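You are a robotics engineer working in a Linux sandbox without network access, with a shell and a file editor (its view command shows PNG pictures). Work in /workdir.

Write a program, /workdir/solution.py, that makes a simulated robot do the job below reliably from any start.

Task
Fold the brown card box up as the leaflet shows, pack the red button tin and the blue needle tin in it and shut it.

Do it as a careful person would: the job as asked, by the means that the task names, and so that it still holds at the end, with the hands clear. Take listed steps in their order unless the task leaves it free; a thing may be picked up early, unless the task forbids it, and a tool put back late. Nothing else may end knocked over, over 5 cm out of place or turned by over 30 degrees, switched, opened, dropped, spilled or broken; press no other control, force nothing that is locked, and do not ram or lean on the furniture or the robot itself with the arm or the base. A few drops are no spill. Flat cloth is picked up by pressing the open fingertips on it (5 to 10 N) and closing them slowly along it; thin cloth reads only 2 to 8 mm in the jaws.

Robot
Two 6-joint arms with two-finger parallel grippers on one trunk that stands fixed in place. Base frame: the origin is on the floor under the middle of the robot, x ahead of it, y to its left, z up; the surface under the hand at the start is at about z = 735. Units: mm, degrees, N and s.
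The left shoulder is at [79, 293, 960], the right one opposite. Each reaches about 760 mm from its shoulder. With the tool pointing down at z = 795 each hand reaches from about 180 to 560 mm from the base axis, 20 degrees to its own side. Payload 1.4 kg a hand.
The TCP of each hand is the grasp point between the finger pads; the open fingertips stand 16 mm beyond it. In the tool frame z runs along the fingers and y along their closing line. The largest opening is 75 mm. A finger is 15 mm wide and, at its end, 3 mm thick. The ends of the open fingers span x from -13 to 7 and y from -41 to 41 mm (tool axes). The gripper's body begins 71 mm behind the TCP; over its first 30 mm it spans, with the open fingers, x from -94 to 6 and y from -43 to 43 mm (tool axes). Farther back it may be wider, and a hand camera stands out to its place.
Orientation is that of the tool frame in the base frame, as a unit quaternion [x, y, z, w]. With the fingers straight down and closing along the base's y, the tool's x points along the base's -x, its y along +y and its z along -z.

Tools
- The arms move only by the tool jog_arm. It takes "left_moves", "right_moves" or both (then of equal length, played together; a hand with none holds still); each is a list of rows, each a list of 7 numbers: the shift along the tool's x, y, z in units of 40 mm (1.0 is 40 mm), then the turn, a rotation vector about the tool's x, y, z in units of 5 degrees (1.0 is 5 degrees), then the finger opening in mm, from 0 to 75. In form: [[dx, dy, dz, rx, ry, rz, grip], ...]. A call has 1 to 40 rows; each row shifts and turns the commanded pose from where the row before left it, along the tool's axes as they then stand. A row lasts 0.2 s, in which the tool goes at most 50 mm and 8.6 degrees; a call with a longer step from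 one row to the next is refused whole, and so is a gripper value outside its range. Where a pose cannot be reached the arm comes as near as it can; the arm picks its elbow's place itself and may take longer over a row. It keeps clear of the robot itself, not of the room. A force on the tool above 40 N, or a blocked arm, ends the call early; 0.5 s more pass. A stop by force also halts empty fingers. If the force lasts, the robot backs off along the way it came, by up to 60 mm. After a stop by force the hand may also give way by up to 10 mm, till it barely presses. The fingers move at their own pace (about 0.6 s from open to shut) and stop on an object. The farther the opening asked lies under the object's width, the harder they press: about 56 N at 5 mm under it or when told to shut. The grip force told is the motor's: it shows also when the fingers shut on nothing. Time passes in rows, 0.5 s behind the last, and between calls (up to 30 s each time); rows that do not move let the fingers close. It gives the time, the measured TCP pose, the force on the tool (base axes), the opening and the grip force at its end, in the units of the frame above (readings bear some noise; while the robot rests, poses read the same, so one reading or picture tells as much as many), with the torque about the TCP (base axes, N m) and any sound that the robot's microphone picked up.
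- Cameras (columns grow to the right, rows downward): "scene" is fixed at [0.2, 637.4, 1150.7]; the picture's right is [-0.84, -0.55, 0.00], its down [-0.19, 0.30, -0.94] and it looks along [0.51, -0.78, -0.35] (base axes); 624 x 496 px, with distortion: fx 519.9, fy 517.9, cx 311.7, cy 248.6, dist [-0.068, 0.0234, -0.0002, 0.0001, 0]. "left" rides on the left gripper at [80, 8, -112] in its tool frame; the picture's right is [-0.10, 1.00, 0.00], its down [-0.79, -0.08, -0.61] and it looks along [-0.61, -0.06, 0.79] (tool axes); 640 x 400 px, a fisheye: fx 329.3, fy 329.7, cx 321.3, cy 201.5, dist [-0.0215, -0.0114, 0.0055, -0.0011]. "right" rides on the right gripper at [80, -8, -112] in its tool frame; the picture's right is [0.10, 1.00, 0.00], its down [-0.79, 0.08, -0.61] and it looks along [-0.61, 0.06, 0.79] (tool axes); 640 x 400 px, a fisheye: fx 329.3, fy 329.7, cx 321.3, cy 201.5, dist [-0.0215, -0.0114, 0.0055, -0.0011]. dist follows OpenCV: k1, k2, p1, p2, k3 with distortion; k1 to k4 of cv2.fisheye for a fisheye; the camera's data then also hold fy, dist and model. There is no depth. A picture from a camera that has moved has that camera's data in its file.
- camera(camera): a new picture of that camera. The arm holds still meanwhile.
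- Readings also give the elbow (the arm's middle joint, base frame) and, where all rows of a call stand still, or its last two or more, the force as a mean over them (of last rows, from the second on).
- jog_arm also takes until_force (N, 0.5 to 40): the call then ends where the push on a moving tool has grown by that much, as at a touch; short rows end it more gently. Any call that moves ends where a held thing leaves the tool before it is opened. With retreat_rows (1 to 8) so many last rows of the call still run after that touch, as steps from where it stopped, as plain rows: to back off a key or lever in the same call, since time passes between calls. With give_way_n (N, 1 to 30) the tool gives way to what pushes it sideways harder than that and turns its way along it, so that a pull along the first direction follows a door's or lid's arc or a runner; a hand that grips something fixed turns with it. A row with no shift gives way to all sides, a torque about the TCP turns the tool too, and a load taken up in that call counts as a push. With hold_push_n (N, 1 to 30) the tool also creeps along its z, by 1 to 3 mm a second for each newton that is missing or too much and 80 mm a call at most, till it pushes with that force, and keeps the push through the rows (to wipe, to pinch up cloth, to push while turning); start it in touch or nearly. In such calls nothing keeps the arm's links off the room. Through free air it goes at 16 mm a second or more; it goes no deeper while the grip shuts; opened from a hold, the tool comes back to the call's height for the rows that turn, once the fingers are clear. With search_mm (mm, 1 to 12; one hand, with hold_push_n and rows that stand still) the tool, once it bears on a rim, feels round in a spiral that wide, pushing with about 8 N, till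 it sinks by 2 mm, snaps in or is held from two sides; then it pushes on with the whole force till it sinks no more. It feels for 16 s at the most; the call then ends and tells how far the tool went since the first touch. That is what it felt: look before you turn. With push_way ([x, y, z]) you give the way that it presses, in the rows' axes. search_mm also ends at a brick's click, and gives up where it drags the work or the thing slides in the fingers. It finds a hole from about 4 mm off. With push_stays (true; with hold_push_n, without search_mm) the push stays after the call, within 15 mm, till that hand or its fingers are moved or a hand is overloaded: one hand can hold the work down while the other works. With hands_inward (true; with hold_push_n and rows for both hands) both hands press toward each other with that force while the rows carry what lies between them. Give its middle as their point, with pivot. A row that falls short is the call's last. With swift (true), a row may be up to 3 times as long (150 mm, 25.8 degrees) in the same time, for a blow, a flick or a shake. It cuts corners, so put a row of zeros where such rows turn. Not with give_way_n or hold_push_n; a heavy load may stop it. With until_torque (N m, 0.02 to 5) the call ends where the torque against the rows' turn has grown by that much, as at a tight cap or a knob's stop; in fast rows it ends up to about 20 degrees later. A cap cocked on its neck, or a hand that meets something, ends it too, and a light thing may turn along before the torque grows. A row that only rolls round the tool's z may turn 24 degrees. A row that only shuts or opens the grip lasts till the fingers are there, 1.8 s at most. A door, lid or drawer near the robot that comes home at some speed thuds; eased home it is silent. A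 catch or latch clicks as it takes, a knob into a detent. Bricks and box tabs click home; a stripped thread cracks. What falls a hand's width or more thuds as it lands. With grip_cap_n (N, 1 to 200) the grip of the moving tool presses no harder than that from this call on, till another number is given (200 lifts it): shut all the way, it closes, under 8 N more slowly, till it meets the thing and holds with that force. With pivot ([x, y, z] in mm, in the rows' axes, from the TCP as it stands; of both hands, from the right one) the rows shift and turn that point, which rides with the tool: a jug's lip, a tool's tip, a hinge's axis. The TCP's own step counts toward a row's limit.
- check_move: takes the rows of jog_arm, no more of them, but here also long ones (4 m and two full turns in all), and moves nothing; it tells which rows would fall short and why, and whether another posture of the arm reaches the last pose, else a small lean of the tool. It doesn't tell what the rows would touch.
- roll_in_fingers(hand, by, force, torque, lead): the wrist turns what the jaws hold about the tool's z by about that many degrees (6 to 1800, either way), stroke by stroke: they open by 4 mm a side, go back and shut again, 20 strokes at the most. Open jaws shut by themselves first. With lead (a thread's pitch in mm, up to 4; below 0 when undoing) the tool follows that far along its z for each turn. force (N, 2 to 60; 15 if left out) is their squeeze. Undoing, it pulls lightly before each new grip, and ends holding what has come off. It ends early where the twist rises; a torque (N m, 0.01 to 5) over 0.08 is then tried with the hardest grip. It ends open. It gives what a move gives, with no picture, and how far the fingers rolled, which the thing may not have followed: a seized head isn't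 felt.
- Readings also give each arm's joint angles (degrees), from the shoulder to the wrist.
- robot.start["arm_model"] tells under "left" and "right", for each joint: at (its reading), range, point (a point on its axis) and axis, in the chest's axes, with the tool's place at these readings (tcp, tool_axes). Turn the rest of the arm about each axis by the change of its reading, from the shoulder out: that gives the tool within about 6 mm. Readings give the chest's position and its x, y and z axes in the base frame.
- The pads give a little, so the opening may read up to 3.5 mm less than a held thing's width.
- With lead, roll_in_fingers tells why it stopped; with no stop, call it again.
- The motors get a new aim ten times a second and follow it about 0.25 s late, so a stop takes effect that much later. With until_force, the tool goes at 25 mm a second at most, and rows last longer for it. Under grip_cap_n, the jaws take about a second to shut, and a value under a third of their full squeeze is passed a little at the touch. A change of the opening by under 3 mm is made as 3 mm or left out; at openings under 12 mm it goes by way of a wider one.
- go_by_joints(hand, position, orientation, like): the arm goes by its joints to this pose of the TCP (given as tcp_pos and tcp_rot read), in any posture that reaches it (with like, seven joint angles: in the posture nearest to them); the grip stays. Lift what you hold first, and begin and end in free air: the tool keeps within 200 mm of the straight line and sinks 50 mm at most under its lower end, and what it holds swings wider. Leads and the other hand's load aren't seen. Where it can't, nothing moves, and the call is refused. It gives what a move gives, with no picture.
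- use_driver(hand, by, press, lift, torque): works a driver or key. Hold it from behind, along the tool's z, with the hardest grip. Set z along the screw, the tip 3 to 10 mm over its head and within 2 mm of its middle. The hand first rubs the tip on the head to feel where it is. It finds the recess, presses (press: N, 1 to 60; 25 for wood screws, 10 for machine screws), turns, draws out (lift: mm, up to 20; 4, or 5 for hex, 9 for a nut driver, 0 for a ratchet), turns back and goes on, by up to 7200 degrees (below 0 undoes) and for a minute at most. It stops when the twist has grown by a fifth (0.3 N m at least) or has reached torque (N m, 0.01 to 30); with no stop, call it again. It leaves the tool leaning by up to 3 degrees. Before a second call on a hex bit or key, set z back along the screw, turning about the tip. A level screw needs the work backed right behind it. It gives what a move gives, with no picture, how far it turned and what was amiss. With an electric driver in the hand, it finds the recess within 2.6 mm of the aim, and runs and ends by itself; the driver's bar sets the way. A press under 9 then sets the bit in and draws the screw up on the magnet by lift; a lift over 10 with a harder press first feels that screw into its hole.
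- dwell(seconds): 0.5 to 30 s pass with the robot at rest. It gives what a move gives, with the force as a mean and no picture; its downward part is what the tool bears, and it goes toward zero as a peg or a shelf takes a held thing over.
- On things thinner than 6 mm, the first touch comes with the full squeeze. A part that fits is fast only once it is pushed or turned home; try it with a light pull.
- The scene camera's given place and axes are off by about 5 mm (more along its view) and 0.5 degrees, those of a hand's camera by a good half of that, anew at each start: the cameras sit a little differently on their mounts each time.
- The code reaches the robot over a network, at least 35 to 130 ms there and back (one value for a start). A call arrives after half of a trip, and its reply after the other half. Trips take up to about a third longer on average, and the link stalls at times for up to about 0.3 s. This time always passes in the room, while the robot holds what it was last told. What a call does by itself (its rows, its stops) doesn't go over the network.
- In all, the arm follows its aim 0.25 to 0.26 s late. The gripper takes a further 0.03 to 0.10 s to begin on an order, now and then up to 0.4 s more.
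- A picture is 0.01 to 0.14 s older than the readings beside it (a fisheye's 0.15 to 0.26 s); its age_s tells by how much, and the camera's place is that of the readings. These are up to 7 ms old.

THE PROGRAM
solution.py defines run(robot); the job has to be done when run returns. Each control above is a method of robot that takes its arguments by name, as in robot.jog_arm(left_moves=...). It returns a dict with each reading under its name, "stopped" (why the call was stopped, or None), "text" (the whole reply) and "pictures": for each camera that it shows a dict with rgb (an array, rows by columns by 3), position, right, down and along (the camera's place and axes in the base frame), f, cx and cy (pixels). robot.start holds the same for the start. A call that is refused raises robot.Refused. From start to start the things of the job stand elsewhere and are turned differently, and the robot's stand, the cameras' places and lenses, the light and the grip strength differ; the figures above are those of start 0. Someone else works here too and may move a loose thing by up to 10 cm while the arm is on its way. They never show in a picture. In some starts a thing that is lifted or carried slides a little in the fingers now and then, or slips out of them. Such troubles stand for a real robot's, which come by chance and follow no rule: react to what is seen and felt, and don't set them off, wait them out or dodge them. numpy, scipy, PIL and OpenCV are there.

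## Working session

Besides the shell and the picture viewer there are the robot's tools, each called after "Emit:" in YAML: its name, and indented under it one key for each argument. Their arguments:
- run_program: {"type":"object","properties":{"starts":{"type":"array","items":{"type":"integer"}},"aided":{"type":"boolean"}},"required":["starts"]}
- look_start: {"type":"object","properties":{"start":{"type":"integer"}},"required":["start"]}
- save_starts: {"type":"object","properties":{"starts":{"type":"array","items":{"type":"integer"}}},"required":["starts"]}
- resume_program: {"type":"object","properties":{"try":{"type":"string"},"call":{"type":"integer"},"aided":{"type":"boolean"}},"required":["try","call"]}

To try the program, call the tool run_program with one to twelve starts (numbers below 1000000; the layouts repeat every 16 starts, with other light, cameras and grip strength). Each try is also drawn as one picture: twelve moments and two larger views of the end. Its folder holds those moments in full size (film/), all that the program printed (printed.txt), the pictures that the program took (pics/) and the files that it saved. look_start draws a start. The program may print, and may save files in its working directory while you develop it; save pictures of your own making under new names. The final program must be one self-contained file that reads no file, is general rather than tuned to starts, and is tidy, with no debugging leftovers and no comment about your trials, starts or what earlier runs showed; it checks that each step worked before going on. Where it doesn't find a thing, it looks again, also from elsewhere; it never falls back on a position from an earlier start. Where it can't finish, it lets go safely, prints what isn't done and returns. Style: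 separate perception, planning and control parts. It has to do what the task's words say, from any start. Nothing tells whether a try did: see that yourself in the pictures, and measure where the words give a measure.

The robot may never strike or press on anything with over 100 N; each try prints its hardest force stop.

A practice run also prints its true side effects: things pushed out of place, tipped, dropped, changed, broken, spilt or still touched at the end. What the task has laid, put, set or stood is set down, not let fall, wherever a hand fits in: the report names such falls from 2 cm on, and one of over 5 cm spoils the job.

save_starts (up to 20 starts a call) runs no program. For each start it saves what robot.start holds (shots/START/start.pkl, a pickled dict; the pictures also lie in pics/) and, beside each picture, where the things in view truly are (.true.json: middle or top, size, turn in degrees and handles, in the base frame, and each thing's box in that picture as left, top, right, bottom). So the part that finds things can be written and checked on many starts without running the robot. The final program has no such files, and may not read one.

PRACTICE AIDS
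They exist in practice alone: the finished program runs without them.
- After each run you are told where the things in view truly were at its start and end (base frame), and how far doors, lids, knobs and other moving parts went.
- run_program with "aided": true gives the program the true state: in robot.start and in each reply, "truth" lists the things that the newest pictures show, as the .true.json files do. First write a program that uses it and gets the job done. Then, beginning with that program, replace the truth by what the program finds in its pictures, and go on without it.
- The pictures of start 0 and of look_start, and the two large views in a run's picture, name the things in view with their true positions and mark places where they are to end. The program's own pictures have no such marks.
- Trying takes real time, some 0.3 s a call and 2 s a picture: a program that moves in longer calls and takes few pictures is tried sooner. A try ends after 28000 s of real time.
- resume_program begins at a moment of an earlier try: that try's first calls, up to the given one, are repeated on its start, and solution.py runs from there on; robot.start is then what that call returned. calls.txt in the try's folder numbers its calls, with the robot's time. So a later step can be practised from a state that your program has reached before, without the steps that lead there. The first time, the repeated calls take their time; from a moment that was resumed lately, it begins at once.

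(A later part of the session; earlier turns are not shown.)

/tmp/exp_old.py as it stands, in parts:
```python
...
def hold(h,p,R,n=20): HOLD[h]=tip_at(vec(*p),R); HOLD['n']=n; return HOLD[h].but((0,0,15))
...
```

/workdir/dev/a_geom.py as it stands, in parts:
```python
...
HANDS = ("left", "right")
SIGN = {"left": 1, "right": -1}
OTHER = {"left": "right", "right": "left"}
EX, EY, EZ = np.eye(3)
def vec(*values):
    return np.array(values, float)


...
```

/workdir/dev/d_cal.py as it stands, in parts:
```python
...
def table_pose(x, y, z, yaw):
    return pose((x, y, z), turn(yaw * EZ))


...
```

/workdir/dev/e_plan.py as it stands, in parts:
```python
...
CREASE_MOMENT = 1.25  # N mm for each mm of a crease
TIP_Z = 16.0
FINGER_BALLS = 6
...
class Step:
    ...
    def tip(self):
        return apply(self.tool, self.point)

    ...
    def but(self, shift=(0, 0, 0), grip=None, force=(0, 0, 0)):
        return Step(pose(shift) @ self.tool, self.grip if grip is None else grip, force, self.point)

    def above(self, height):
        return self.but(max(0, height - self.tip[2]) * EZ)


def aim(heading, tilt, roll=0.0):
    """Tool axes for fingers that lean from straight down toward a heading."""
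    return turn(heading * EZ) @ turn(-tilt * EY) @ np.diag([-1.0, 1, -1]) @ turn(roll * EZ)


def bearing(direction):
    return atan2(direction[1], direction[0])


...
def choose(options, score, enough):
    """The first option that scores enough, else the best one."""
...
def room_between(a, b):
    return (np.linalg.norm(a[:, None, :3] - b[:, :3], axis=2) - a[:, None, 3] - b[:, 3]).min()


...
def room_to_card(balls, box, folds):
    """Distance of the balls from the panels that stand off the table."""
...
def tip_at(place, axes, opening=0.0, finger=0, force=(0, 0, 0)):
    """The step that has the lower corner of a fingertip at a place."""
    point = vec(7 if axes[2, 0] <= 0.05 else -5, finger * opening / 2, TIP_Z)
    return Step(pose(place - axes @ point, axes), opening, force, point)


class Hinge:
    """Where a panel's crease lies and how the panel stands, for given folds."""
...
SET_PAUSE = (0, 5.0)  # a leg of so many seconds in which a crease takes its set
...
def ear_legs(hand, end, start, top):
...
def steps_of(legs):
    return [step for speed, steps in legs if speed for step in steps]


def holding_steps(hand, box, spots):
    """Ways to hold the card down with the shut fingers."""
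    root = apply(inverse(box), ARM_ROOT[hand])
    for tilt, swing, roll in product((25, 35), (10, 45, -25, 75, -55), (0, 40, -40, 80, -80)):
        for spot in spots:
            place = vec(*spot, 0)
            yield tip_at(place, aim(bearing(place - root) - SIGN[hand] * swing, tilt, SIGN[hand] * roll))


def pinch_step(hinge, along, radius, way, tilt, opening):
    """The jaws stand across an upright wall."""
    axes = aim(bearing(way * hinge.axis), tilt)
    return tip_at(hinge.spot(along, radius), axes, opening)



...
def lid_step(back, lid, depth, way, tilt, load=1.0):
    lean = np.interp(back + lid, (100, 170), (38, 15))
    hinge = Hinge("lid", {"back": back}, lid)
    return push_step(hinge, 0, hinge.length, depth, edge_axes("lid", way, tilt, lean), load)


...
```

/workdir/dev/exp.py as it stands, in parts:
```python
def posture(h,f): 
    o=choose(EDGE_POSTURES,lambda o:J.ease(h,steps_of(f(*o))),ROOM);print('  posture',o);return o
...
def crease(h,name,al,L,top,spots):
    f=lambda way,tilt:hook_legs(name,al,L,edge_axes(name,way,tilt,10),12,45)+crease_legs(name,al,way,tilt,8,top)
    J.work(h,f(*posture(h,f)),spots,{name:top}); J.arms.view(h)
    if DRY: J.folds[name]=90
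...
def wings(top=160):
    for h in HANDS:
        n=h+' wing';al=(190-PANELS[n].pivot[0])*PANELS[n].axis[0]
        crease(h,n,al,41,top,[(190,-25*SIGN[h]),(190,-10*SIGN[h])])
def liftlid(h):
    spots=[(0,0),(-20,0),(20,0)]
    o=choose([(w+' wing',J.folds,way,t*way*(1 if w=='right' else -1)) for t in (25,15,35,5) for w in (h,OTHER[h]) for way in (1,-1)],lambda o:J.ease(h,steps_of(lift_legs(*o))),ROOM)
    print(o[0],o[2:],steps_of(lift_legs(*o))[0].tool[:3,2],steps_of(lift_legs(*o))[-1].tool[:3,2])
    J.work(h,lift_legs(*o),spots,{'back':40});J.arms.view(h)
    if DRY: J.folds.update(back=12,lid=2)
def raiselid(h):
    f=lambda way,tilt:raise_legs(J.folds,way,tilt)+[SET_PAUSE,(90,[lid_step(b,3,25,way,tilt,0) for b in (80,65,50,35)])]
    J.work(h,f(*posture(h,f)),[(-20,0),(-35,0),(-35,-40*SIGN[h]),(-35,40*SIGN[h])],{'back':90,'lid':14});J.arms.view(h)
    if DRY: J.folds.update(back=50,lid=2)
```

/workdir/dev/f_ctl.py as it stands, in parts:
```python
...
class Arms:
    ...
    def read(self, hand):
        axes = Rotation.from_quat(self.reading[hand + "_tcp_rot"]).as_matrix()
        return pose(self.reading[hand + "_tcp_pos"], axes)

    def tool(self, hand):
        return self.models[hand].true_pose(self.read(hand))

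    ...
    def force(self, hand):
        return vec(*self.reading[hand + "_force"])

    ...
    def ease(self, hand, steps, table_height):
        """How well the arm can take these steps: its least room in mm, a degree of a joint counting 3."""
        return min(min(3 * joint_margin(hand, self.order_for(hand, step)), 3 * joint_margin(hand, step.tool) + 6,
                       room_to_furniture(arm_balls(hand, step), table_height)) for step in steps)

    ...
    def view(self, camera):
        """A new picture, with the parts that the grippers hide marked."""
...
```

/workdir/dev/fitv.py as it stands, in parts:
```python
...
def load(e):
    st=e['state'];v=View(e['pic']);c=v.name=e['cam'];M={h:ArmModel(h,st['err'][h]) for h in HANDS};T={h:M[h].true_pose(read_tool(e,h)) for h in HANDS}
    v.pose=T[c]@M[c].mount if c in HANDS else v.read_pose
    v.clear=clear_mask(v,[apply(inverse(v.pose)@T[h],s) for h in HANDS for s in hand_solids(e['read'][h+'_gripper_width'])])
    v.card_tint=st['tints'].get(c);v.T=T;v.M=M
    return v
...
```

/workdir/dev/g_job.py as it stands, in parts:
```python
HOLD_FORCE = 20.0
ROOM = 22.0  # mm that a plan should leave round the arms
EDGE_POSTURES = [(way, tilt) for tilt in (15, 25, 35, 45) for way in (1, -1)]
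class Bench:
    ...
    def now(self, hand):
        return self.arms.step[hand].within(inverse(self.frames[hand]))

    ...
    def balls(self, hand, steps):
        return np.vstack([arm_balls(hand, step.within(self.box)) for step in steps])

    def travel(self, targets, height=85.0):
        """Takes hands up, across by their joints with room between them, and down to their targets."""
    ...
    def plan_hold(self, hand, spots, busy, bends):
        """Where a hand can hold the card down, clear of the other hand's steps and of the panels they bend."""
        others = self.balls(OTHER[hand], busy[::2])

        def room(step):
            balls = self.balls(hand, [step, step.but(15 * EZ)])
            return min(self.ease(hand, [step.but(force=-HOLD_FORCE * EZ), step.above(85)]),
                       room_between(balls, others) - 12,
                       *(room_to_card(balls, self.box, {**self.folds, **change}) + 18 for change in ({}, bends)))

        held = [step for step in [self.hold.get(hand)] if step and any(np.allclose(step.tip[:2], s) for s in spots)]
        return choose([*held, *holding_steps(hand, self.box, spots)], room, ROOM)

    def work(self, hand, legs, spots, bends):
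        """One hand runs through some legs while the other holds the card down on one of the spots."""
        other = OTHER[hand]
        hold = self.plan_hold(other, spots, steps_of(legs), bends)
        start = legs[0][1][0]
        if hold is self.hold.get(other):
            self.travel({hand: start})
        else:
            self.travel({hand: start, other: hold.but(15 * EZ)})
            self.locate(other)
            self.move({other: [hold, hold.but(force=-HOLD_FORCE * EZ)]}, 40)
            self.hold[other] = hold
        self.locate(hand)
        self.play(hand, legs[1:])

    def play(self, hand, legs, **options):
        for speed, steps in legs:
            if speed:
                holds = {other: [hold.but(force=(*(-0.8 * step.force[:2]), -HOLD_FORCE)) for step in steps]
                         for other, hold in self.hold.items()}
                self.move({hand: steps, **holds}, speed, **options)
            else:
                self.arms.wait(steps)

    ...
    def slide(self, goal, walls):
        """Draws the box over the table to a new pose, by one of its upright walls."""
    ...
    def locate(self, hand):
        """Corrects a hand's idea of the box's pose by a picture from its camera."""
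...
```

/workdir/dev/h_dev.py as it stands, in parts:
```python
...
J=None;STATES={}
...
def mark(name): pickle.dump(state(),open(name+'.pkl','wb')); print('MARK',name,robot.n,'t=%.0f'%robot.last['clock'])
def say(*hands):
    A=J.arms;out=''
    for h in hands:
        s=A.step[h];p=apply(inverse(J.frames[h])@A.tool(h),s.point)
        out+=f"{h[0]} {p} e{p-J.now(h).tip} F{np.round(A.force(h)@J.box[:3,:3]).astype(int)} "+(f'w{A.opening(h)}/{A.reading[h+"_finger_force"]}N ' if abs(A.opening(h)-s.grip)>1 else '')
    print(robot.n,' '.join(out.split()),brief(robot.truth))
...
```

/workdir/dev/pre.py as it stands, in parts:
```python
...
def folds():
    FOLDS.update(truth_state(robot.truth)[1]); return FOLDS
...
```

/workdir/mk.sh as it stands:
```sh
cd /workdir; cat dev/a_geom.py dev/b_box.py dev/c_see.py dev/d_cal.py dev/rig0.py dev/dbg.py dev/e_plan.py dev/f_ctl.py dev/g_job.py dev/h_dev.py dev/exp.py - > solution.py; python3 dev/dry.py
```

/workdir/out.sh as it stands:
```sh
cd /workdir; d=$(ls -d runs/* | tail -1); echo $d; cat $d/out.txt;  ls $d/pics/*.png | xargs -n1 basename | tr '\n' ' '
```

```bash
cd /workdir; sh out.sh
```

```text
runs/033_start1
   locate 205 left [-2.9  2.8  2.2 -1.2] n=86/142
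206 l [ 0.5 76.8 25.6] e[ 0.5 0.3 -0.4] F[0 0 0] w2.9/10.7N <351 12 737 y2 t0> front=89 inner=94 lbe=75 lfe=90 ls=90 lw=94 rbe=78 rs=90 rw=95 top=85
207 l [126.3 82.5 30.6] e[1.2 0.6 0.6] F[-5 2 1] w2.9/11.2N <404 66 741 y-67 t1>
208 l [125.3 82.6 27.5] e[0.2 0.8 1.5] F[1 0 2] <403 66 737 y-67 t0>
   locate 210 left [-2.4  4.3  3.6 -0.4] n=66/147
MARK slid2 210 t=366
  posture (-1, 15)
  plan right ease 60; hold [140.   0.] z[ 0.4 -0.1 -0.9] ease 30 apart 32 card 13
   locate 214 left [ 5.2 -4.4 -2.4  1.4] n=66/117
   locate 216 right [ 2.2 -2.5 -0.6  0.3] n=99/135
217 r [308. -1.6 -1.8] e[-1. -1.6 0.2] F[-1 -4 5] 
218 r [298.9 -1.1 -2.2] e[-1.7 -1.1 -0.2] F[13 2 5] 
219 r [294.9 -0.8 20.8] e[ 1.9 -0.8 -2.3] F[8 2 0] flap=32
220 r [305.4 -0.5 34.5] e[-0.9 -0.5 -1.9] F[-1 -1 -2] flap=11
221 r [310.5 0.4 12.6] e[1.5 0.4 0.8] F[-3 -6 1] 
222 r [309.8 -0.9 -1.7] e[ 0.8 -0.9 0.4] F[-2 -6 4] 
223 r [298. -1.7 -1.2] e[-3.1 -1.7 1. ] F[10 3 6] 
224 r [238.4 -2.3 4.8] e[-1.9 -2.3 -0.4] F[-2 -5 6] flap=172
226 r [274. -1.5 26.4] e[-1.2 -1.5 -1.4] F[ 0 -2 -1] flap=101
MARK flap 227 t=396
right wing (1, 25) [-0.4  0.  -0.9] [ 0.4  0.  -0.9]
  plan right ease 64; hold [-20.   0.] z[ 0.4 -0.1 -0.9] ease 19 apart 28 card 1
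   locate 231 left [-1.3 -0.5 -3.8 -0.5] n=106/223
   locate 233 right [-1.6  1.6  1.5 -0.9] n=112/177
234 r [196.6 -71.1 16.8] e[1.4 0.3 0.8] F[1 0 1] w2.2/55.9N <404 66 736 y-67 t0> rfe=90 rw=89
235 r [156.2 -71.5 88.9] e[ 4.3 -0.1 -1.1] F[ 6 -3 -5] w2.2/55.5N <403 66 739 y-67 t2> back=17 lid=30
237 r [141.7 -71. 116.2] e[ 1.5 0.4 -1.4] F[ 0 -1 -2] <403 67 736 y-67 t0> back=2 lid=7
MARK lifted 238 t=416
  posture (-1, 15)
  plan right ease 41; hold [-20.   0.] z[ 0.4  0.2 -0.9] ease 27 apart 51 card 5
   locate 242 left [ 0.1 -1.7 -0.7  0.2] n=112/189
   locate 244 right [ 7.3 -5.3  3.1  0.6] n=84/124
245 r [251.2 0.8 38.8] e[-0.6 0.8 -0.8] F[ 5 5 -2] lid=13
246 r [182.8 1.1 129.4] e[-1.3 1.1 -0.6] F[ 2 3 -3] lid=47
247 r [ 81.5 -2.8 165. ] e[-3.4 -2.8 1. ] F[ 0 0 -1] 
248 r [ 48.7 -2.1 162.2] e[-3.4 -2.1 0.7] F[ 1 -1 1] 
250 r [189.4 0.9 126.7] e[ 0.7 0.9 -0. ] F[-1 -5 0] lid=16
251 r [224.2 -0.2 91.7] e[-0. -0.2 1. ] F[-3 -6 1] 
MARK raised 252 t=442
245_right.png 250_left.png 255_left.png 260_left.png 262_right.png 274_right.png 278_left.png 280_right.png 286_right.png 290_left.png 292_right.png 301_right.png 
```

```bash
cd /workdir
sh mk.sh <<'E'
RESUME='032_start1/wings'
def main():
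    if DRY: J.folds.update({'left wing':95,'right wing':95})
    for h in HANDS:
        J.work(h,ear_legs(h,'back',J.folds[h+' back ear'],160),[(-35,-30*SIGN[h])],{}); J.arms.view(h)
    J.slide(table_pose(400,60,J.box[2,3],-68),['left side','right side','front']);mark('slid2')
    crease('right','flap',0,37.5,175,[(160,0),(140,0),(185,0)]);mark('flap')
    liftlid('right');mark('lifted')
    J.split=3
    raiselid('right');mark('raised')
E
```

```text
  plan left ease 47; hold [-35. -30.] z[ 0.4 -0.1 -0.9] ease 28 apart 23 card -4
  plan right ease 47; hold [-35.  30.] z[ 0.4  0.1 -0.9] ease 28 apart 24 card -4
MARK slid2 224 t=52
  posture (-1, 15)
  plan right ease 60; hold [140.   0.] z[ 0.4 -0.1 -0.9] ease 31 apart 33 card 13
MARK flap 239 t=79
right wing (1, 25) [-0.4  0.  -0.9] [ 0.4  0.  -0.9]
  plan right ease 64; hold [-20.   0.] z[ 0.4 -0.1 -0.9] ease 19 apart 27 card 1
MARK lifted 248 t=98
  posture (-1, 15)
  plan right ease 45; hold [-20.   0.] z[ 0.6 -0.1 -0.8] ease 30 apart 42 card 10
MARK raised 260 t=121
```

Emit:
resume_program:
  try: "032_start1"
  call: 201
  aided: true

```text
start 1: the program ran to its end; ended at 488 s after 71 calls; force stops 0; side effects: kit box is still touched; picture: runs/034_start1/film.png
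truly, at the start (base frame, mm): brown card box middle [425.0, -14.0, 736.0], turned -98.0 degrees; red button tin middle [391.0, 259.0, 744.0], turned -91.0 degrees; brown card box inside top [427.0, -14.0, 738.0], turned -98.0 degrees; blue needle tin middle [417.0, -256.0, 744.0], turned -70.0 degrees; small orange t-shirt middle [601.0, 568.0, 766.0], its own corners (two of the hem, then the upper outer ends) [[569.0, 557.0, 744.0], [595.0, 550.0, 736.0], [659.0, 482.0, 736.0], [574.0, 668.0, 737.0]], the middle of its top edge [645.0, 585.0, 737.0], 21% lying open; brown card box left front ear middle [337.0, 100.0, 736.0], turned to -0.0 degrees (shut 90.0, open 0.0); brown card box right front ear middle [310.0, -101.0, 736.0], turned to -0.0 degrees (shut 90.0, open 0.0); small folded t-shirt middle [408.0, 827.0, 766.0], turned -89.0 degrees
truly, at the end (base frame, mm): brown card box middle [408.0, 68.0, 736.0], turned -155.0 degrees; red button tin middle [391.0, 259.0, 744.0], turned -91.0 degrees; brown card box inside top [409.0, 67.0, 738.0], turned -155.0 degrees; blue needle tin middle [417.0, -256.0, 744.0], turned -70.0 degrees; brown card box inner wall middle [379.0, 132.0, 762.0], turned to 93.8 degrees (shut 90.0, open 0.0); brown card box front wall middle [376.0, 138.0, 761.0], turned to 89.4 degrees (shut 90.0, open 0.0); brown card box wall top middle [377.0, 135.0, 786.0], turned to 85.3 degrees (shut 90.0, open 0.0); brown card box lid flap middle [489.0, -108.0, 883.0], turned to 100.9 degrees (shut 90.0, open 0.0); brown card box right front ear middle [334.0, 115.0, 761.0], turned to 89.6 degrees (shut 90.0, open 0.0); brown card box left side middle [477.0, 100.0, 761.0], turned to 90.0 degrees (shut 90.0, open 0.0); brown card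 box right side middle [338.0, 36.0, 761.0], turned to 89.9 degrees (shut 90.0, open 0.0); brown card box lid middle [476.0, -80.0, 820.0], turned to 8.7 degrees (shut 90.0, open 0.0); brown card box left back ear middle [482.0, 24.0, 761.0], turned to 95.2 degrees (shut 90.0, open 0.0); brown card box right back ear middle [392.0, -16.0, 761.0], turned to 96.8 degrees (shut 90.0, open 0.0); brown card box right lid wing middle [405.0, -100.0, 835.0], turned to 89.6 degrees (shut 90.0, open 0.0); brown card box left lid wing middle [535.0, -40.0, 835.0], turned to 94.3 degrees (shut 90.0, open 0.0)
truly, parts that move: brown card box left front ear turns from 90 (shut) to 0 (open) degrees: -0 at the start, -0 to 89.6 on the way, 89.6 at the end; brown card box right front ear turns from 90 (shut) to 0 (open) degrees: -0 at the start, -0 to 89.6 on the way, 89.6 at the end; brown card box right lid wing turns from 90 (shut) to 0 (open) degrees: 95.1 at the start, 89.6 to 95.1 on the way, 89.6 at the end; brown card box left lid wing turns from 90 (shut) to 0 (open) degrees: 94.4 at the start, 94.3 to 94.4 on the way, 94.3 at the end; brown card box lid turns from 90 (shut) to 0 (open) degrees: 0 at the start, -0.2 to 23.8 on the way, 8.7 at the end; brown card box back wall turns from 90 (shut) to 0 (open) degrees: -0 at the start, -0.8 to 82.8 on the way, 82.8 at the end; brown card box left back ear turns from 90 (shut) to 0 (open) degrees: 74.6 at the start, 74.6 to 162.5 on the way, 95.2 at the end; brown card box lid flap turns from 90 (shut) to 0 (open) degrees: 0.1 at the start, 0 to 172 on the way, 100.9 at the end
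```

```bash
cd /workdir; sh out.sh
```

```text
runs/034_start1
  plan left ease 47; hold [-35. -30.] z[ 0.4 -0.1 -0.9] ease 28 apart 23 card -4
   locate 205 right [-3.  -1.8  2.9  0. ] n=115/194
   locate 207 left [-1.3 -0.7  2.8 -0.4] n=107/161
208 l [39.4 51.8 6.4] e[-0.3 4. -0.5] F[ 4 -3 -2] <351 9 737 y2 t0> front=89 inner=94 lbe=162 ls=90 lw=94 rbe=78 rs=90 rw=95 top=85
210 l [93.5 42.2 13.2] e[-0.8 1.7 -1.7] F[ 4 -2 -2] lbe=95
  plan right ease 47; hold [-35.  30.] z[ 0.4  0.1 -0.9] ease 28 apart 24 card -4
   locate 215 left [-1.  -0.1 -2.8 -0.3] n=113/201
   locate 217 right [ 0.2  0.4 -1.4 -0.4] n=126/170
218 r [ 37.5 -51.2 5.1] e[-2.2 -3.4 -1.8] F[ 3 3 -2] <351 9 736 y2 t0> rbe=164
220 r [ 94.7 -41.2 14.5] e[ 0.4 -0.7 -0.4] F[3 1 0] rbe=97
   locate 225 left [-0.4  4.   2.4 -0.3] n=101/151
226 l [ 0.8 76.9 26.7] e[0.8 0.4 0.7] F[0 0 0] w2.5/15.0N <351 13 737 y2 t0> lfe=90
227 l [128.9 84.7 32. ] e[1.4 0.5 2. ] F[-4 2 0] w2.5/14.2N <407 70 741 y-66 t2>
228 l [127.9 83.8 27.3] e[ 0.4 -0.3 1.3] F[ 1 -1 0] <405 70 737 y-66 t0>
   locate 230 left [-5.   2.3  2.4  0.3] n=60/156
MARK slid2 230 t=408
  posture (-1, 15)
  plan right ease 60; hold [140.   0.] z[ 0.4  0.1 -0.9] ease 25 apart 47 card 13
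   locate 234 left [ 8.6 -0.4 -1.9  0.5] n=58/85
   locate 236 right [ 1.3  1.3 -2.1  1.5] n=134/168
237 r [309.9 -2.5 -2. ] e[ 0.9 -2.5 -0. ] F[1 0 5] <407 69 737 y-66 t0>
238 r [299. -3.6 -2. ] e[-1.6 -3.6 -0. ] F[10 -5 3] 
239 r [294.7 -2. 21.7] e[ 1.7 -2. -1.4] F[10 5 0] flap=34
240 r [305.4 -0.7 34.7] e[-0.9 -0.7 -1.8] F[ 0 -3 -2] flap=12
241 r [309.6 0.7 13.1] e[0.6 0.7 1.3] F[-2 -7 1] 
242 r [310.7 -1.5 -2. ] e[ 1.7 -1.5 0.1] F[-1 -1 4] 
243 r [298.1 -3. -0.8] e[-2.9 -3. 1.4] F[ 9 -1 2] 
244 r [238.2 -3. 4.9] e[-2. -3. -0.3] F[1 5 4] flap=172
246 r [273.3 -0.1 27.9] e[-1.9 -0.1 0.2] F[-1 -3 0] flap=102
MARK flap 247 t=440
right wing (1, 25) [-0.4  0.  -0.9] [ 0.4  0.  -0.9]
  plan right ease 64; hold [-20.   0.] z[ 0.4 -0.1 -0.9] ease 19 apart 28 card 1
   locate 251 left [-1.4 -1.2 -3.8  0.2] n=125/246
   locate 253 right [ 1.7 -1.1 -0.2  0.6] n=122/178
254 r [194.8 -72.7 17.2] e[-0.5 -1.3 1.2] F[0 1 2] w2.2/56.3N <408 68 736 y-65 t0> rfe=90 rw=90
255 r [152.4 -71.9 90.4] e[ 0.5 -0.5 0.4] F[ 3 -5 1] w2.2/56.0N back=27 lid=20
257 r [141. -70.3 115.9] e[ 0.8 1.1 -1.7] F[ 1 0 -2] back=6 lid=4
MARK lifted 258 t=462
  posture (-1, 15)
  plan right ease 41; hold [-20.   0.] z[ 0.4  0.2 -0.9] ease 27 apart 49 card 6
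   locate 262 left [ 1.4 -0.8 -2.   0.5] n=131/213
   locate 264 right [ 4.9 -1.7  3.9 -0.6] n=96/124
265 r [250.5 -0.8 42.7] e[-0.2 -0.8 -0.1] F[ 5 7 -2] lid=8
266 r [182.5 0. 131.2] e[0.2 0. 0.2] F[4 7 0] lid=24
267 r [ 82.1 -2. 164.1] e[-2.3 -2. 0.1] F[2 6 0] 
268 r [ 50.4 -1.5 161.9] e[-1.6 -1.5 0.4] F[1 5 0] back=82 lid=21
270 r [190.8 -0.5 126.5] e[ 2. -0.5 -0.1] F[-2 -5 0] lid=9
271 r [224.9 -0.5 90.4] e[ 0.7 -0.5 -0.3] F[-2 -5 0] 
MARK raised 272 t=488
246_right.png 250_right.png 252_left.png 257_left.png 261_left.png 263_right.png 268_right.png 272_left.png 277_left.png 282_left.png 284_right.png 296_right.png 300_left.png 302_right.png 308_right.png 312_left.png 314_right.png 323_right.png 
```

```bash
cd /workdir
cat >> dev/exp.py <<'E'
def shut(h,start):
    o=OTHER[h]
    def f(way,tilt):
        st=lambda *a,**k:lid_step(*a,way,tilt,**k)
        first=st(*start,25,load=0)
        return [(120,[first.but(25*EX)]),(90,[first]+[st(*a) for a in np.linspace((*start,25),(91,14,30),5)]+[st(91,l,30) for l in (25,35,45)]),
           (50,[st(91,l,d) for l,d in ((55,27),(65,23),(72,20),(78,17),(84,14),(90,12))])]
    L=f(*posture(h,f))
    busy=J.balls(h,steps_of(L[:2]))
    def pin(al,way,tilt): return pinch_step(Hinge('front',J.folds),-way*al,30,way,tilt,40).but(3.5*EX)
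    def room(a):
        s=pin(*a);b=J.balls(o,[s,s.but(-40*s.tool[:3,2])])
        return min(J.ease(o,[s]),room_between(b,busy),*(room_to_card(b[FINGER_BALLS:],J.box,{**J.folds,'back':90,'lid':l}) for l in (30,50)))
    a=choose(product((45,),(1,-1),(35,45,55)),room,ROOM);print(a,room(a));p=pin(*a)
    J.travel({h:L[0][1][0],o:p.but(-40*p.tool[:3,2])});J.locate(o)
    J.play(o,[(80,[p]+[p.but(grip=0)]*6)],grip_cap_n=20)
    J.locate(h)
    J.play(h,L[1:2])
    J.play(o,[(80,[p]*3+[p.but(-40*p.tool[:3,2]),p.but(-40*p.tool[:3,2]-60*EX)])])
    J.play(h,L[2:]);e=L[-1][1][-1]
    J.play(h,[(30,[e.but(force=-6*EZ)]*2),(30,[e.but(force=-12*EZ)]*2),SET_PAUSE,(30,[e.but(20*EZ)]),(80,[e.but(90*EZ)])]);J.arms.view(o);J.arms.view('scene');say(h)
E
sh mk.sh <<'E'
RESUME='034_start1/raised'
def main():
    J.folds.update(back=46,lid=9);J.split=2
    shut('right',(46,9))
E
```

```text
  posture (-1, 15)
(45, 1, 55) -2.8669693437614683
```

```bash
cd /workdir; sed -i 's/        return min(J.ease(o,\[s\]),room_between(b,busy),\(.*\))$/        r=vec(J.ease(o,[s]),room_between(b,busy),\1);print(a,r);return r.min()/' dev/exp.py; sh mk.sh <<'E'
RESUME='034_start1/raised'
def main():
    J.folds.update(back=46,lid=9);J.split=2
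    shut('right',(46,9))
E
```

```text
  posture (-1, 15)
(45, 1, 35) [ 26.6  15.1  -0.7 -12.4]
(45, 1, 45) [18.3 12.9 -1.  -8.6]
(45, 1, 55) [14.2 28.1  0.3 -2.9]
(45, -1, 35) [-70.8  20.1  -2.  -12.4]
(45, -1, 45) [-89.4  33.1   0.5  -8.6]
(45, -1, 55) [-109.    49.8    1.5   -2.9]
(45, 1, 55) [14.2 28.1  0.3 -2.9]
(45, 1, 55) -2.8669693437614683
```

```bash
cd /workdir; python3 - <<'E'
s=open('dev/e_plan.py').read()
s=s.replace('''            place = vec(*spot, 0)
            yield tip_at(place, aim(bearing(place - root) - SIGN[hand] * swing, tilt, SIGN[hand] * roll))''','''            place = np.append(spot, 0)[:3]
            axes = aim(bearing(place - root) - SIGN[hand] * swing, tilt, SIGN[hand] * roll)
            yield tip_at(place, axes, force=(4 * (place[2] > 0), 0, -HOLD_FORCE))''')
s=s.replace("TIP_Z = 16.0","HOLD_FORCE = 20.0\nTIP_Z = 16.0")
open('dev/e_plan.py','w').write(s)
s=open('dev/g_job.py').read()
s=s.replace("HOLD_FORCE = 20.0\n","")
s=s.replace("[step.but(force=-HOLD_FORCE * EZ), step.above(85)]","[step, step.above(85)]")
s=s.replace("np.allclose(step.tip[:2], s)","np.allclose(step.tip[:2], s[:2])")
s=s.replace("[hold, hold.but(force=-HOLD_FORCE * EZ)]","[hold.but(), hold]")
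s=s.replace("hold.but(force=(*(-0.8 * step.force[:2]), -HOLD_FORCE))","hold.but(force=hold.force - (0.8, 0.8, 0) * step.force)")
open('dev/g_job.py','w').write(s)
s=open('dev/exp.py').read()
a=s.index("    busy=J.balls(h,steps_of(L[:2]))");b=s.index("    J.play(h,L[2:])")
s=s[:a]+'''    J.work(h,L[:2],[(-75,0,50.5)],{'back':90,'lid':50});p=J.hold.pop(o);print(p.tool)
    J.play(o,[(80,[p.but(),p.but(10*EZ),p.but(20*EZ-60*EX)])])
'''+s[b:]
open('dev/exp.py','w').write(s)
E
sh mk.sh <<'E'
RESUME='034_start1/raised'
def main():
    J.folds.update(back=46,lid=9);J.split=2
    shut('right',(46,9))
E
```

```text
  posture (-1, 15)
  plan right ease 46; hold [-75.   0.] z[ 0.6 -0.1 -0.8] ease 87 apart 29 card 4
[[ -0.8   0.1   0.6 -78.4]
 [  0.1   1.   -0.1   0.5]
 [ -0.6   0.   -0.8  67.6]
 [  0.    0.    0.    1. ]]
```

Emit:
resume_program:
  try: "034_start1"
  call: 272
  aided: true

```text
start 1: the program ran to its end; ended at 521 s after 23 calls; force stops 0; side effects: none; picture: runs/035_start1/film.png
truly, at the start (base frame, mm): brown card box middle [425.0, -14.0, 736.0], turned -98.0 degrees; red button tin middle [391.0, 259.0, 744.0], turned -91.0 degrees; brown card box inside top [427.0, -14.0, 738.0], turned -98.0 degrees; blue needle tin middle [417.0, -256.0, 744.0], turned -70.0 degrees; small orange t-shirt middle [601.0, 568.0, 766.0], its own corners (two of the hem, then the upper outer ends) [[569.0, 557.0, 744.0], [595.0, 550.0, 736.0], [659.0, 482.0, 736.0], [574.0, 668.0, 737.0]], the middle of its top edge [645.0, 585.0, 737.0], 21% lying open; brown card box left front ear middle [337.0, 100.0, 736.0], turned to -0.0 degrees (shut 90.0, open 0.0); brown card box right front ear middle [310.0, -101.0, 736.0], turned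 to -0.0 degrees (shut 90.0, open 0.0); small folded t-shirt middle [408.0, 827.0, 766.0], turned -89.0 degrees
truly, at the end (base frame, mm): brown card box middle [405.0, 75.0, 737.0], turned -156.0 degrees; red button tin middle [391.0, 259.0, 744.0], turned -91.0 degrees; brown card box inside top [405.0, 73.0, 738.0], turned -156.0 degrees; blue needle tin middle [417.0, -256.0, 744.0], turned -70.0 degrees; brown card box wall top middle [374.0, 142.0, 786.0], turned to 85.3 degrees (shut 90.0, open 0.0); brown card box front wall middle [373.0, 145.0, 761.0], turned to 89.4 degrees (shut 90.0, open 0.0); brown card box lid flap middle [426.0, 26.0, 904.0], turned to 100.9 degrees (shut 90.0, open 0.0); brown card box inner wall middle [376.0, 138.0, 762.0], turned to 93.9 degrees (shut 90.0, open 0.0); brown card box right front ear middle [331.0, 122.0, 761.0], turned to 89.6 degrees (shut 90.0, open 0.0); brown card box lid middle [442.0, -7.0, 844.0], turned to 54.4 degrees (shut 90.0, open 0.0); brown card box left lid wing middle [498.0, 40.0, 842.0], turned to 94.3 degrees (shut 90.0, open 0.0); brown card box right lid wing middle [368.0, -19.0, 842.0], turned to 89.6 degrees (shut 90.0, open 0.0); brown card box left side middle [474.0, 106.0, 761.0], turned to 90.0 degrees (shut 90.0, open 0.0); brown card box right side middle [335.0, 43.0, 761.0], turned to 89.9 degrees (shut 90.0, open 0.0); brown card box left back ear middle [480.0, 28.0, 761.0], turned to 89.2 degrees (shut 90.0, open 0.0); brown card box right back ear middle [390.0, -12.0, 761.0], turned to 90.1 degrees (shut 90.0, open 0.0)
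truly, parts that move: brown card box left front ear turns from 90 (shut) to 0 (open) degrees: -0 at the start, -0 to -0 on the way, -0 at the end; brown card box right front ear turns from 90 (shut) to 0 (open) degrees: -0 at the start, -0 to 89.6 on the way, 89.6 at the end; brown card box right lid wing turns from 90 (shut) to 0 (open) degrees: 95.1 at the start, 89.6 to 95.1 on the way, 89.6 at the end; brown card box left lid wing turns from 90 (shut) to 0 (open) degrees: 94.4 at the start, 94.3 to 94.4 on the way, 94.3 at the end; brown card box lid turns from 90 (shut) to 0 (open) degrees: 0 at the start, -0.2 to 92.2 on the way, 54.4 at the end; brown card box back wall turns from 90 (shut) to 0 (open) degrees: -0 at the start, -0.8 to 90.7 on the way, 50.5 at the end; brown card box left back ear turns from 90 (shut) to 0 (open) degrees: 74.6 at the start, 74.6 to 162.5 on the way, 89.2 at the end; brown card box lid flap turns from 90 (shut) to 0 (open) degrees: 0.1 at the start, 0 to 172 on the way, 100.9 at the end
```

```bash
cd /workdir; sh out.sh
```

```text
runs/035_start1
  posture (-1, 15)
  plan right ease 46; hold [-75.   0.] z[ 0.6 -0.1 -0.8] ease 87 apart 29 card 4
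   locate 276 left [-3.1  3.7  2.3 -1. ] n=115/205
   locate 278 right [ 1.5  5.1  3.6 -1.4] n=43/58
279 r [184.3 -2.5 128.6] e[-3. -2.5 1.3] F[2 6 0] <408 68 736 y-65 t0> back=44 flap=101 front=90 inner=94 lbe=95 ls=90 lw=94 lid=9 rbe=97 rs=90 rw=90 top=85
280 r [116.2 -2.9 160. ] e[-2.6 -2.9 1.3] F[2 7 0] back=65 lid=13
281 r [ 47.5 -2.8 159.8] e[-2.3 -2.8 0.7] F[0 6 1] back=86 lid=16
282 r [ 10.6 -3.1 144. ] e[-0.7 -3.1 2.1] F[ 3 -7 0] back=91 lid=29
283 r [ -5.6 -3. 131.9] e[-1.8 -3. 2.6] F[-1 1 1] lid=39
[[ -0.8   0.1   0.6 -78.4]
 [  0.1   1.   -0.1   0.5]
 [ -0.6   0.   -0.8  67.6]
 [  0.    0.    0.    1. ]]
284 l [-74.5 -0.5 59.9] e[ 0.5 -0.5 -0.6] F[ 1 1 -2] 
285 l [-134.4 1.1 70.8] e[0.6 1.1 0.3] F[ 2 4 -2] 
286 r [-33.6 -2.2 101.6] e[-0.5 -2.2 1.7] F[ 3 -5 1] <409 71 736 y-65 t0> lid=60
287 r [-47.5 -1. 76.5] e[ 0.1 -1. 1.4] F[ 3 -5 0] <409 74 736 y-66 t0> lid=74
288 r [-53.2 -1.8 50.4] e[ 2.2 -1.8 1.3] F[-1 2 2] lid=88
289 r [-51.7 -3. 47.1] e[ 3.7 -3. -1.9] F[0 1 3] <408 73 736 y-66 t0> lid=89
290 r [-46. -7.1 41.3] e[ 9.4 -7.1 -7.8] F[-1 1 1] <406 68 736 y-65 t0> lid=92
292 r [-53.7 -1.2 68.2] e[ 1.8 -1.2 -0.8] F[-3 6 -1] <406 71 736 y-66 t0> back=87 lid=83
293 r [-53.6 -0.6 137.3] e[ 1.8 -0.6 -1.7] F[ 2 -3 -2] <405 75 736 y-66 t0> back=51 lbe=89 lid=54 rbe=90
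295 r [-53.6 -0.6 137.3] e[ 1.8 -0.6 -1.7] F[ 2 -3 -2] <405 75 737 y-66 t0>
324_right.png 328_left.png 330_right.png 347_left.png 348_scene.png 
```

```bash
cd /workdir; ls v | head -50; ls runs/035_start1 runs/035_start1/film; python3 - <<'E'
import json,glob
t=json.load(open(sorted(glob.glob('shots/1/pics/*scene*.true.json'))[0]))
for e in (t if isinstance(t,list) else t['things'] if 'things' in t else t): 
    if any(k in str(e) for k in ('lid flap','box lid"',"box lid'",'inside',"'brown card box'")): print(e)
E
tail -c 1500 runs/035_start1/printed.txt
```

```text
a.png
all.png
b.png
leaf0.png
runs/035_start1:
calls.txt
film
film.png
log.pkl
out.txt
pics
printed.txt
solution.py
states.pkl

runs/035_start1/film:
00_349s.png
01_369s.png
02_390s.png
03_390s.png
04_413s.png
05_438s.png
06_462s.png
07_487s.png
08_512s.png
09_512s.png
10_521s.png
11_521s.png
{'name': 'brown card box', 'centre': [425.0, -14.0, 736.0], 'size': [153.0, 153.0, 3.0], 'yaw': -98.0, 'tilt': 0, 'foot_top_z': [735.0, 738.0], 'box': [236, 273, 328, 312]}
{'name': 'brown card box inside', 'top': [427.0, -14.0, 738.0], 'size': [126.0, 116.0], 'yaw': -98.0}
```

View /workdir/runs/035_start1/pics/348_scene.png

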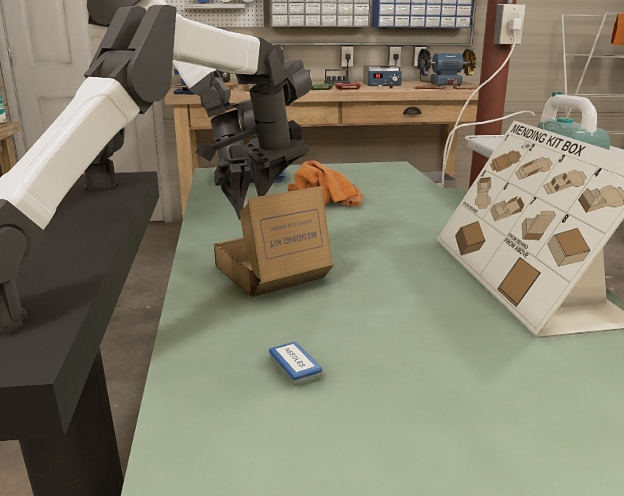

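View /workdir/v/leaf0.png

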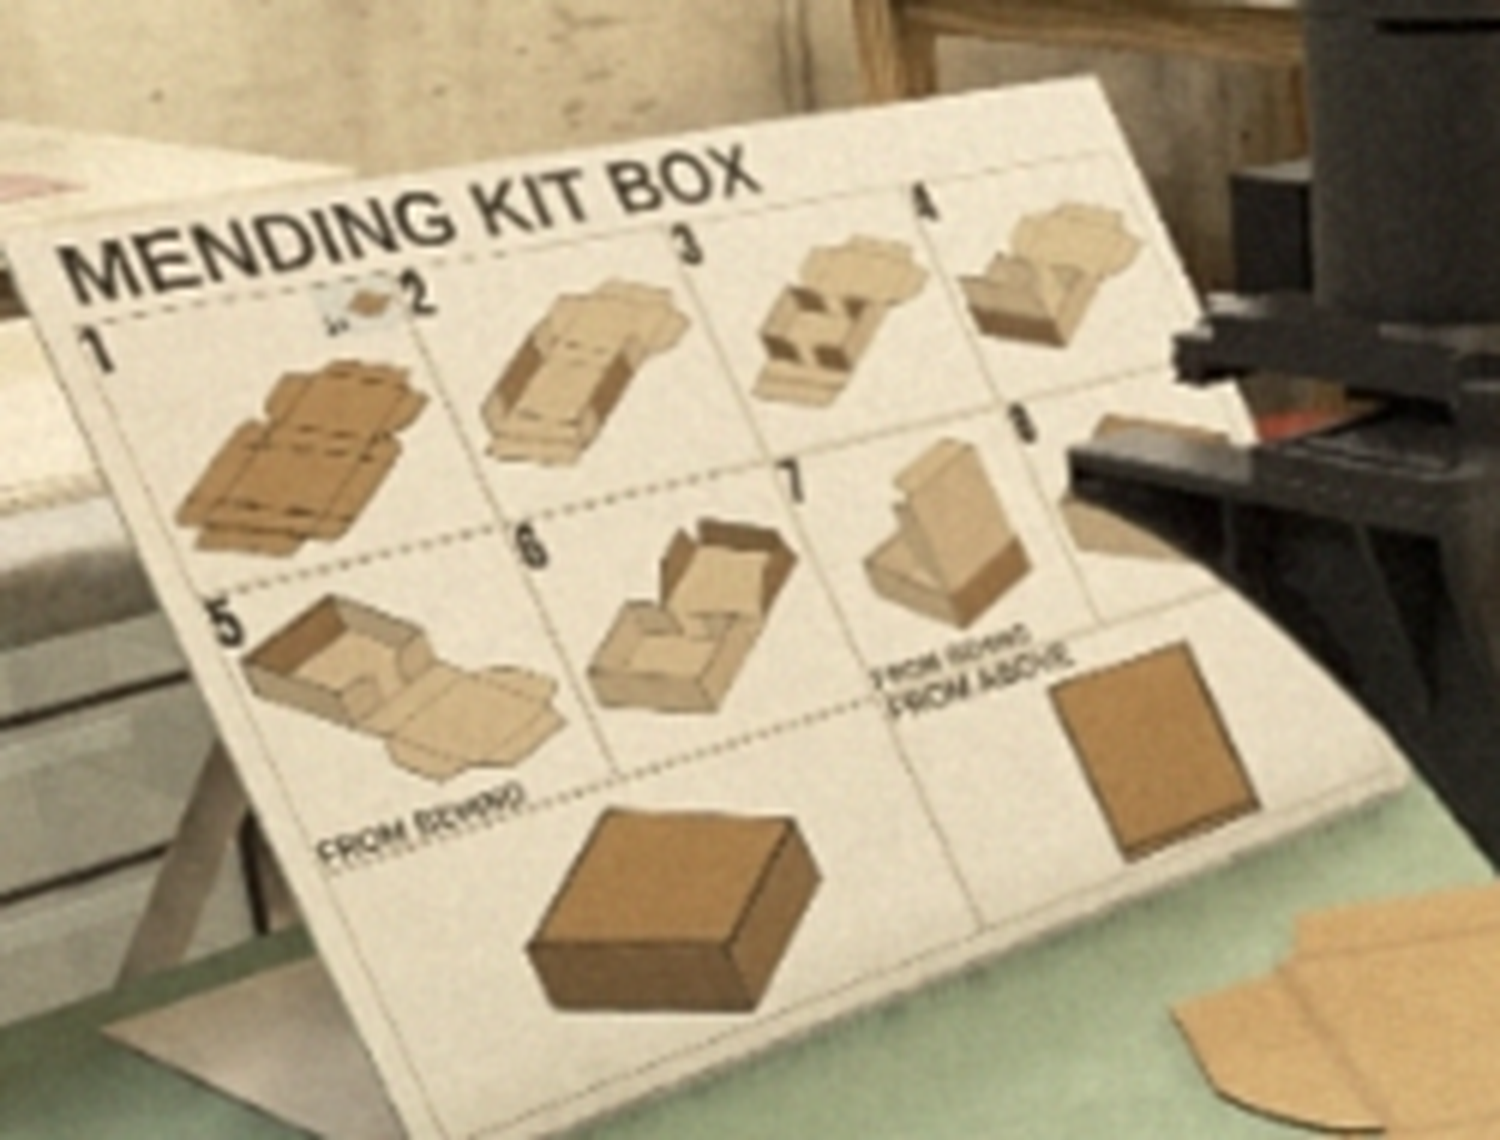

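```bash
cd /workdir
sh mk.sh <<'E'
RESUME='035_start1/288'
def main():
    h='right';e=J.now(h)
    J.play(h,[(30,[e.but(-6*EX,force=-8*EZ)]*2),(30,[e.but(-8*EX,force=-25*EZ)]*2),(0,30),(0,30),(0,30)]+[(30,[e.but(z*EZ)]) for z in (5,15,30,60,90)]);J.arms.view('scene');say(h)
E
```

```text
(no output)
```

Emit:
resume_program:
  try: "035_start1"
  call: 288
  aided: true

```text
start 1: the program ran to its end; ended at 612 s after 11 calls; force stops 0; side effects: none; picture: runs/036_start1/film.png
truly, at the start (base frame, mm): brown card box middle [425.0, -14.0, 736.0], turned -98.0 degrees; red button tin middle [391.0, 259.0, 744.0], turned -91.0 degrees; brown card box inside top [427.0, -14.0, 738.0], turned -98.0 degrees; blue needle tin middle [417.0, -256.0, 744.0], turned -70.0 degrees; small orange t-shirt middle [601.0, 568.0, 766.0], its own corners (two of the hem, then the upper outer ends) [[569.0, 557.0, 744.0], [595.0, 550.0, 736.0], [659.0, 482.0, 736.0], [574.0, 668.0, 737.0]], the middle of its top edge [645.0, 585.0, 737.0], 21% lying open; brown card box left front ear middle [337.0, 100.0, 736.0], turned to -0.0 degrees (shut 90.0, open 0.0); brown card box right front ear middle [310.0, -101.0, 736.0], turned to -0.0 degrees (shut 90.0, open 0.0); small folded t-shirt middle [408.0, 827.0, 766.0], turned -89.0 degrees
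truly, at the end (base frame, mm): brown card box middle [404.0, 73.0, 737.0], turned -155.0 degrees; red button tin middle [391.0, 259.0, 744.0], turned -91.0 degrees; brown card box inside top [405.0, 72.0, 738.0], turned -155.0 degrees; blue needle tin middle [417.0, -256.0, 744.0], turned -70.0 degrees; brown card box wall top middle [373.0, 140.0, 786.0], turned to 85.2 degrees (shut 90.0, open 0.0); brown card box front wall middle [372.0, 143.0, 761.0], turned to 89.4 degrees (shut 90.0, open 0.0); brown card box lid flap middle [424.0, 29.0, 902.0], turned to 101.0 degrees (shut 90.0, open 0.0); brown card box inner wall middle [375.0, 137.0, 762.0], turned to 93.9 degrees (shut 90.0, open 0.0); brown card box right front ear middle [330.0, 120.0, 761.0], turned to 89.6 degrees (shut 90.0, open 0.0); brown card box lid middle [440.0, -6.0, 843.0], turned to 55.7 degrees (shut 90.0, open 0.0); brown card box left lid wing middle [497.0, 41.0, 841.0], turned to 94.3 degrees (shut 90.0, open 0.0); brown card box right lid wing middle [367.0, -19.0, 841.0], turned to 89.6 degrees (shut 90.0, open 0.0); brown card box left side middle [473.0, 105.0, 761.0], turned to 90.0 degrees (shut 90.0, open 0.0); brown card box right side middle [334.0, 42.0, 761.0], turned to 89.9 degrees (shut 90.0, open 0.0); brown card box left back ear middle [479.0, 27.0, 761.0], turned to 88.9 degrees (shut 90.0, open 0.0); brown card box right back ear middle [390.0, -14.0, 761.0], turned to 89.8 degrees (shut 90.0, open 0.0)
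truly, parts that move: brown card box left front ear turns from 90 (shut) to 0 (open) degrees: -0 at the start, -0 to -0 on the way, -0 at the end; brown card box right front ear turns from 90 (shut) to 0 (open) degrees: -0 at the start, -0 to 90 on the way, 89.6 at the end; brown card box inner wall turns from 90 (shut) to 0 (open) degrees: 93.8 at the start, 93.8 to 93.9 on the way, 93.9 at the end; brown card box front wall turns from 90 (shut) to 0 (open) degrees: 89.4 at the start, 89.4 to 90.5 on the way, 89.4 at the end; brown card box wall top turns from 90 (shut) to 0 (open) degrees: 85.3 at the start, 85.2 to 85.3 on the way, 85.2 at the end; brown card box lid flap turns from 90 (shut) to 0 (open) degrees: 100.9 at the start, 100.9 to 103.8 on the way, 101 at the end; brown card box left side turns from 90 (shut) to 0 (open) degrees: 90 at the start, 90 to 90 on the way, 90 at the end; brown card box right side turns from 90 (shut) to 0 (open) degrees: 89.9 at the start, 89.9 to 89.9 on the way, 89.9 at the end
```

```bash
cd /workdir; sh out.sh
```

```text
runs/036_start1
289 r [-54.2 -3.9 44.5] e[ 7.2 -3.9 -4.5] F[ 3 -5 1] <407 74 736 y-65 t0> back=91 flap=101 front=89 inner=94 ls=90 lw=94 lid=91 rbe=97 rfe=90 rs=90 rw=90 top=85
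290 r [-50.4 -8.5 38.2] e[ 13. -8.5 -10.8] F[ 0 0 11] <405 72 736 y-65 t0> lid=92
294 r [-53.6 -2.7 53.1] e[ 1.8 -2.7 -1. ] F[ 1 -1 -1] <404 72 737 y-65 t0> lbe=95 lid=88
295 r [-54.7 -1. 62.8] e[ 0.7 -1. -1.2] F[ 0 3 -2] <404 72 736 y-65 t0> back=88 lid=85
296 r [-54.8 -0.8 77.4] e[ 0.6 -0.8 -1.7] F[ 1 -4 -1] <404 73 736 y-65 t0> lid=79
297 r [-55.8 -0.8 106.8] e[-0.4 -0.8 -2.2] F[ 2 -2 -2] <404 73 737 y-65 t0> back=84 lbe=91 lid=69
298 r [-55.9 0.6 138.4] e[-0.5 0.6 -0.6] F[-1 4 0] lbe=89 lid=56 rbe=90
299 r [-55.9 0.6 138.4] e[-0.5 0.6 -0.6] F[-1 4 0] 
356_scene.png 
```

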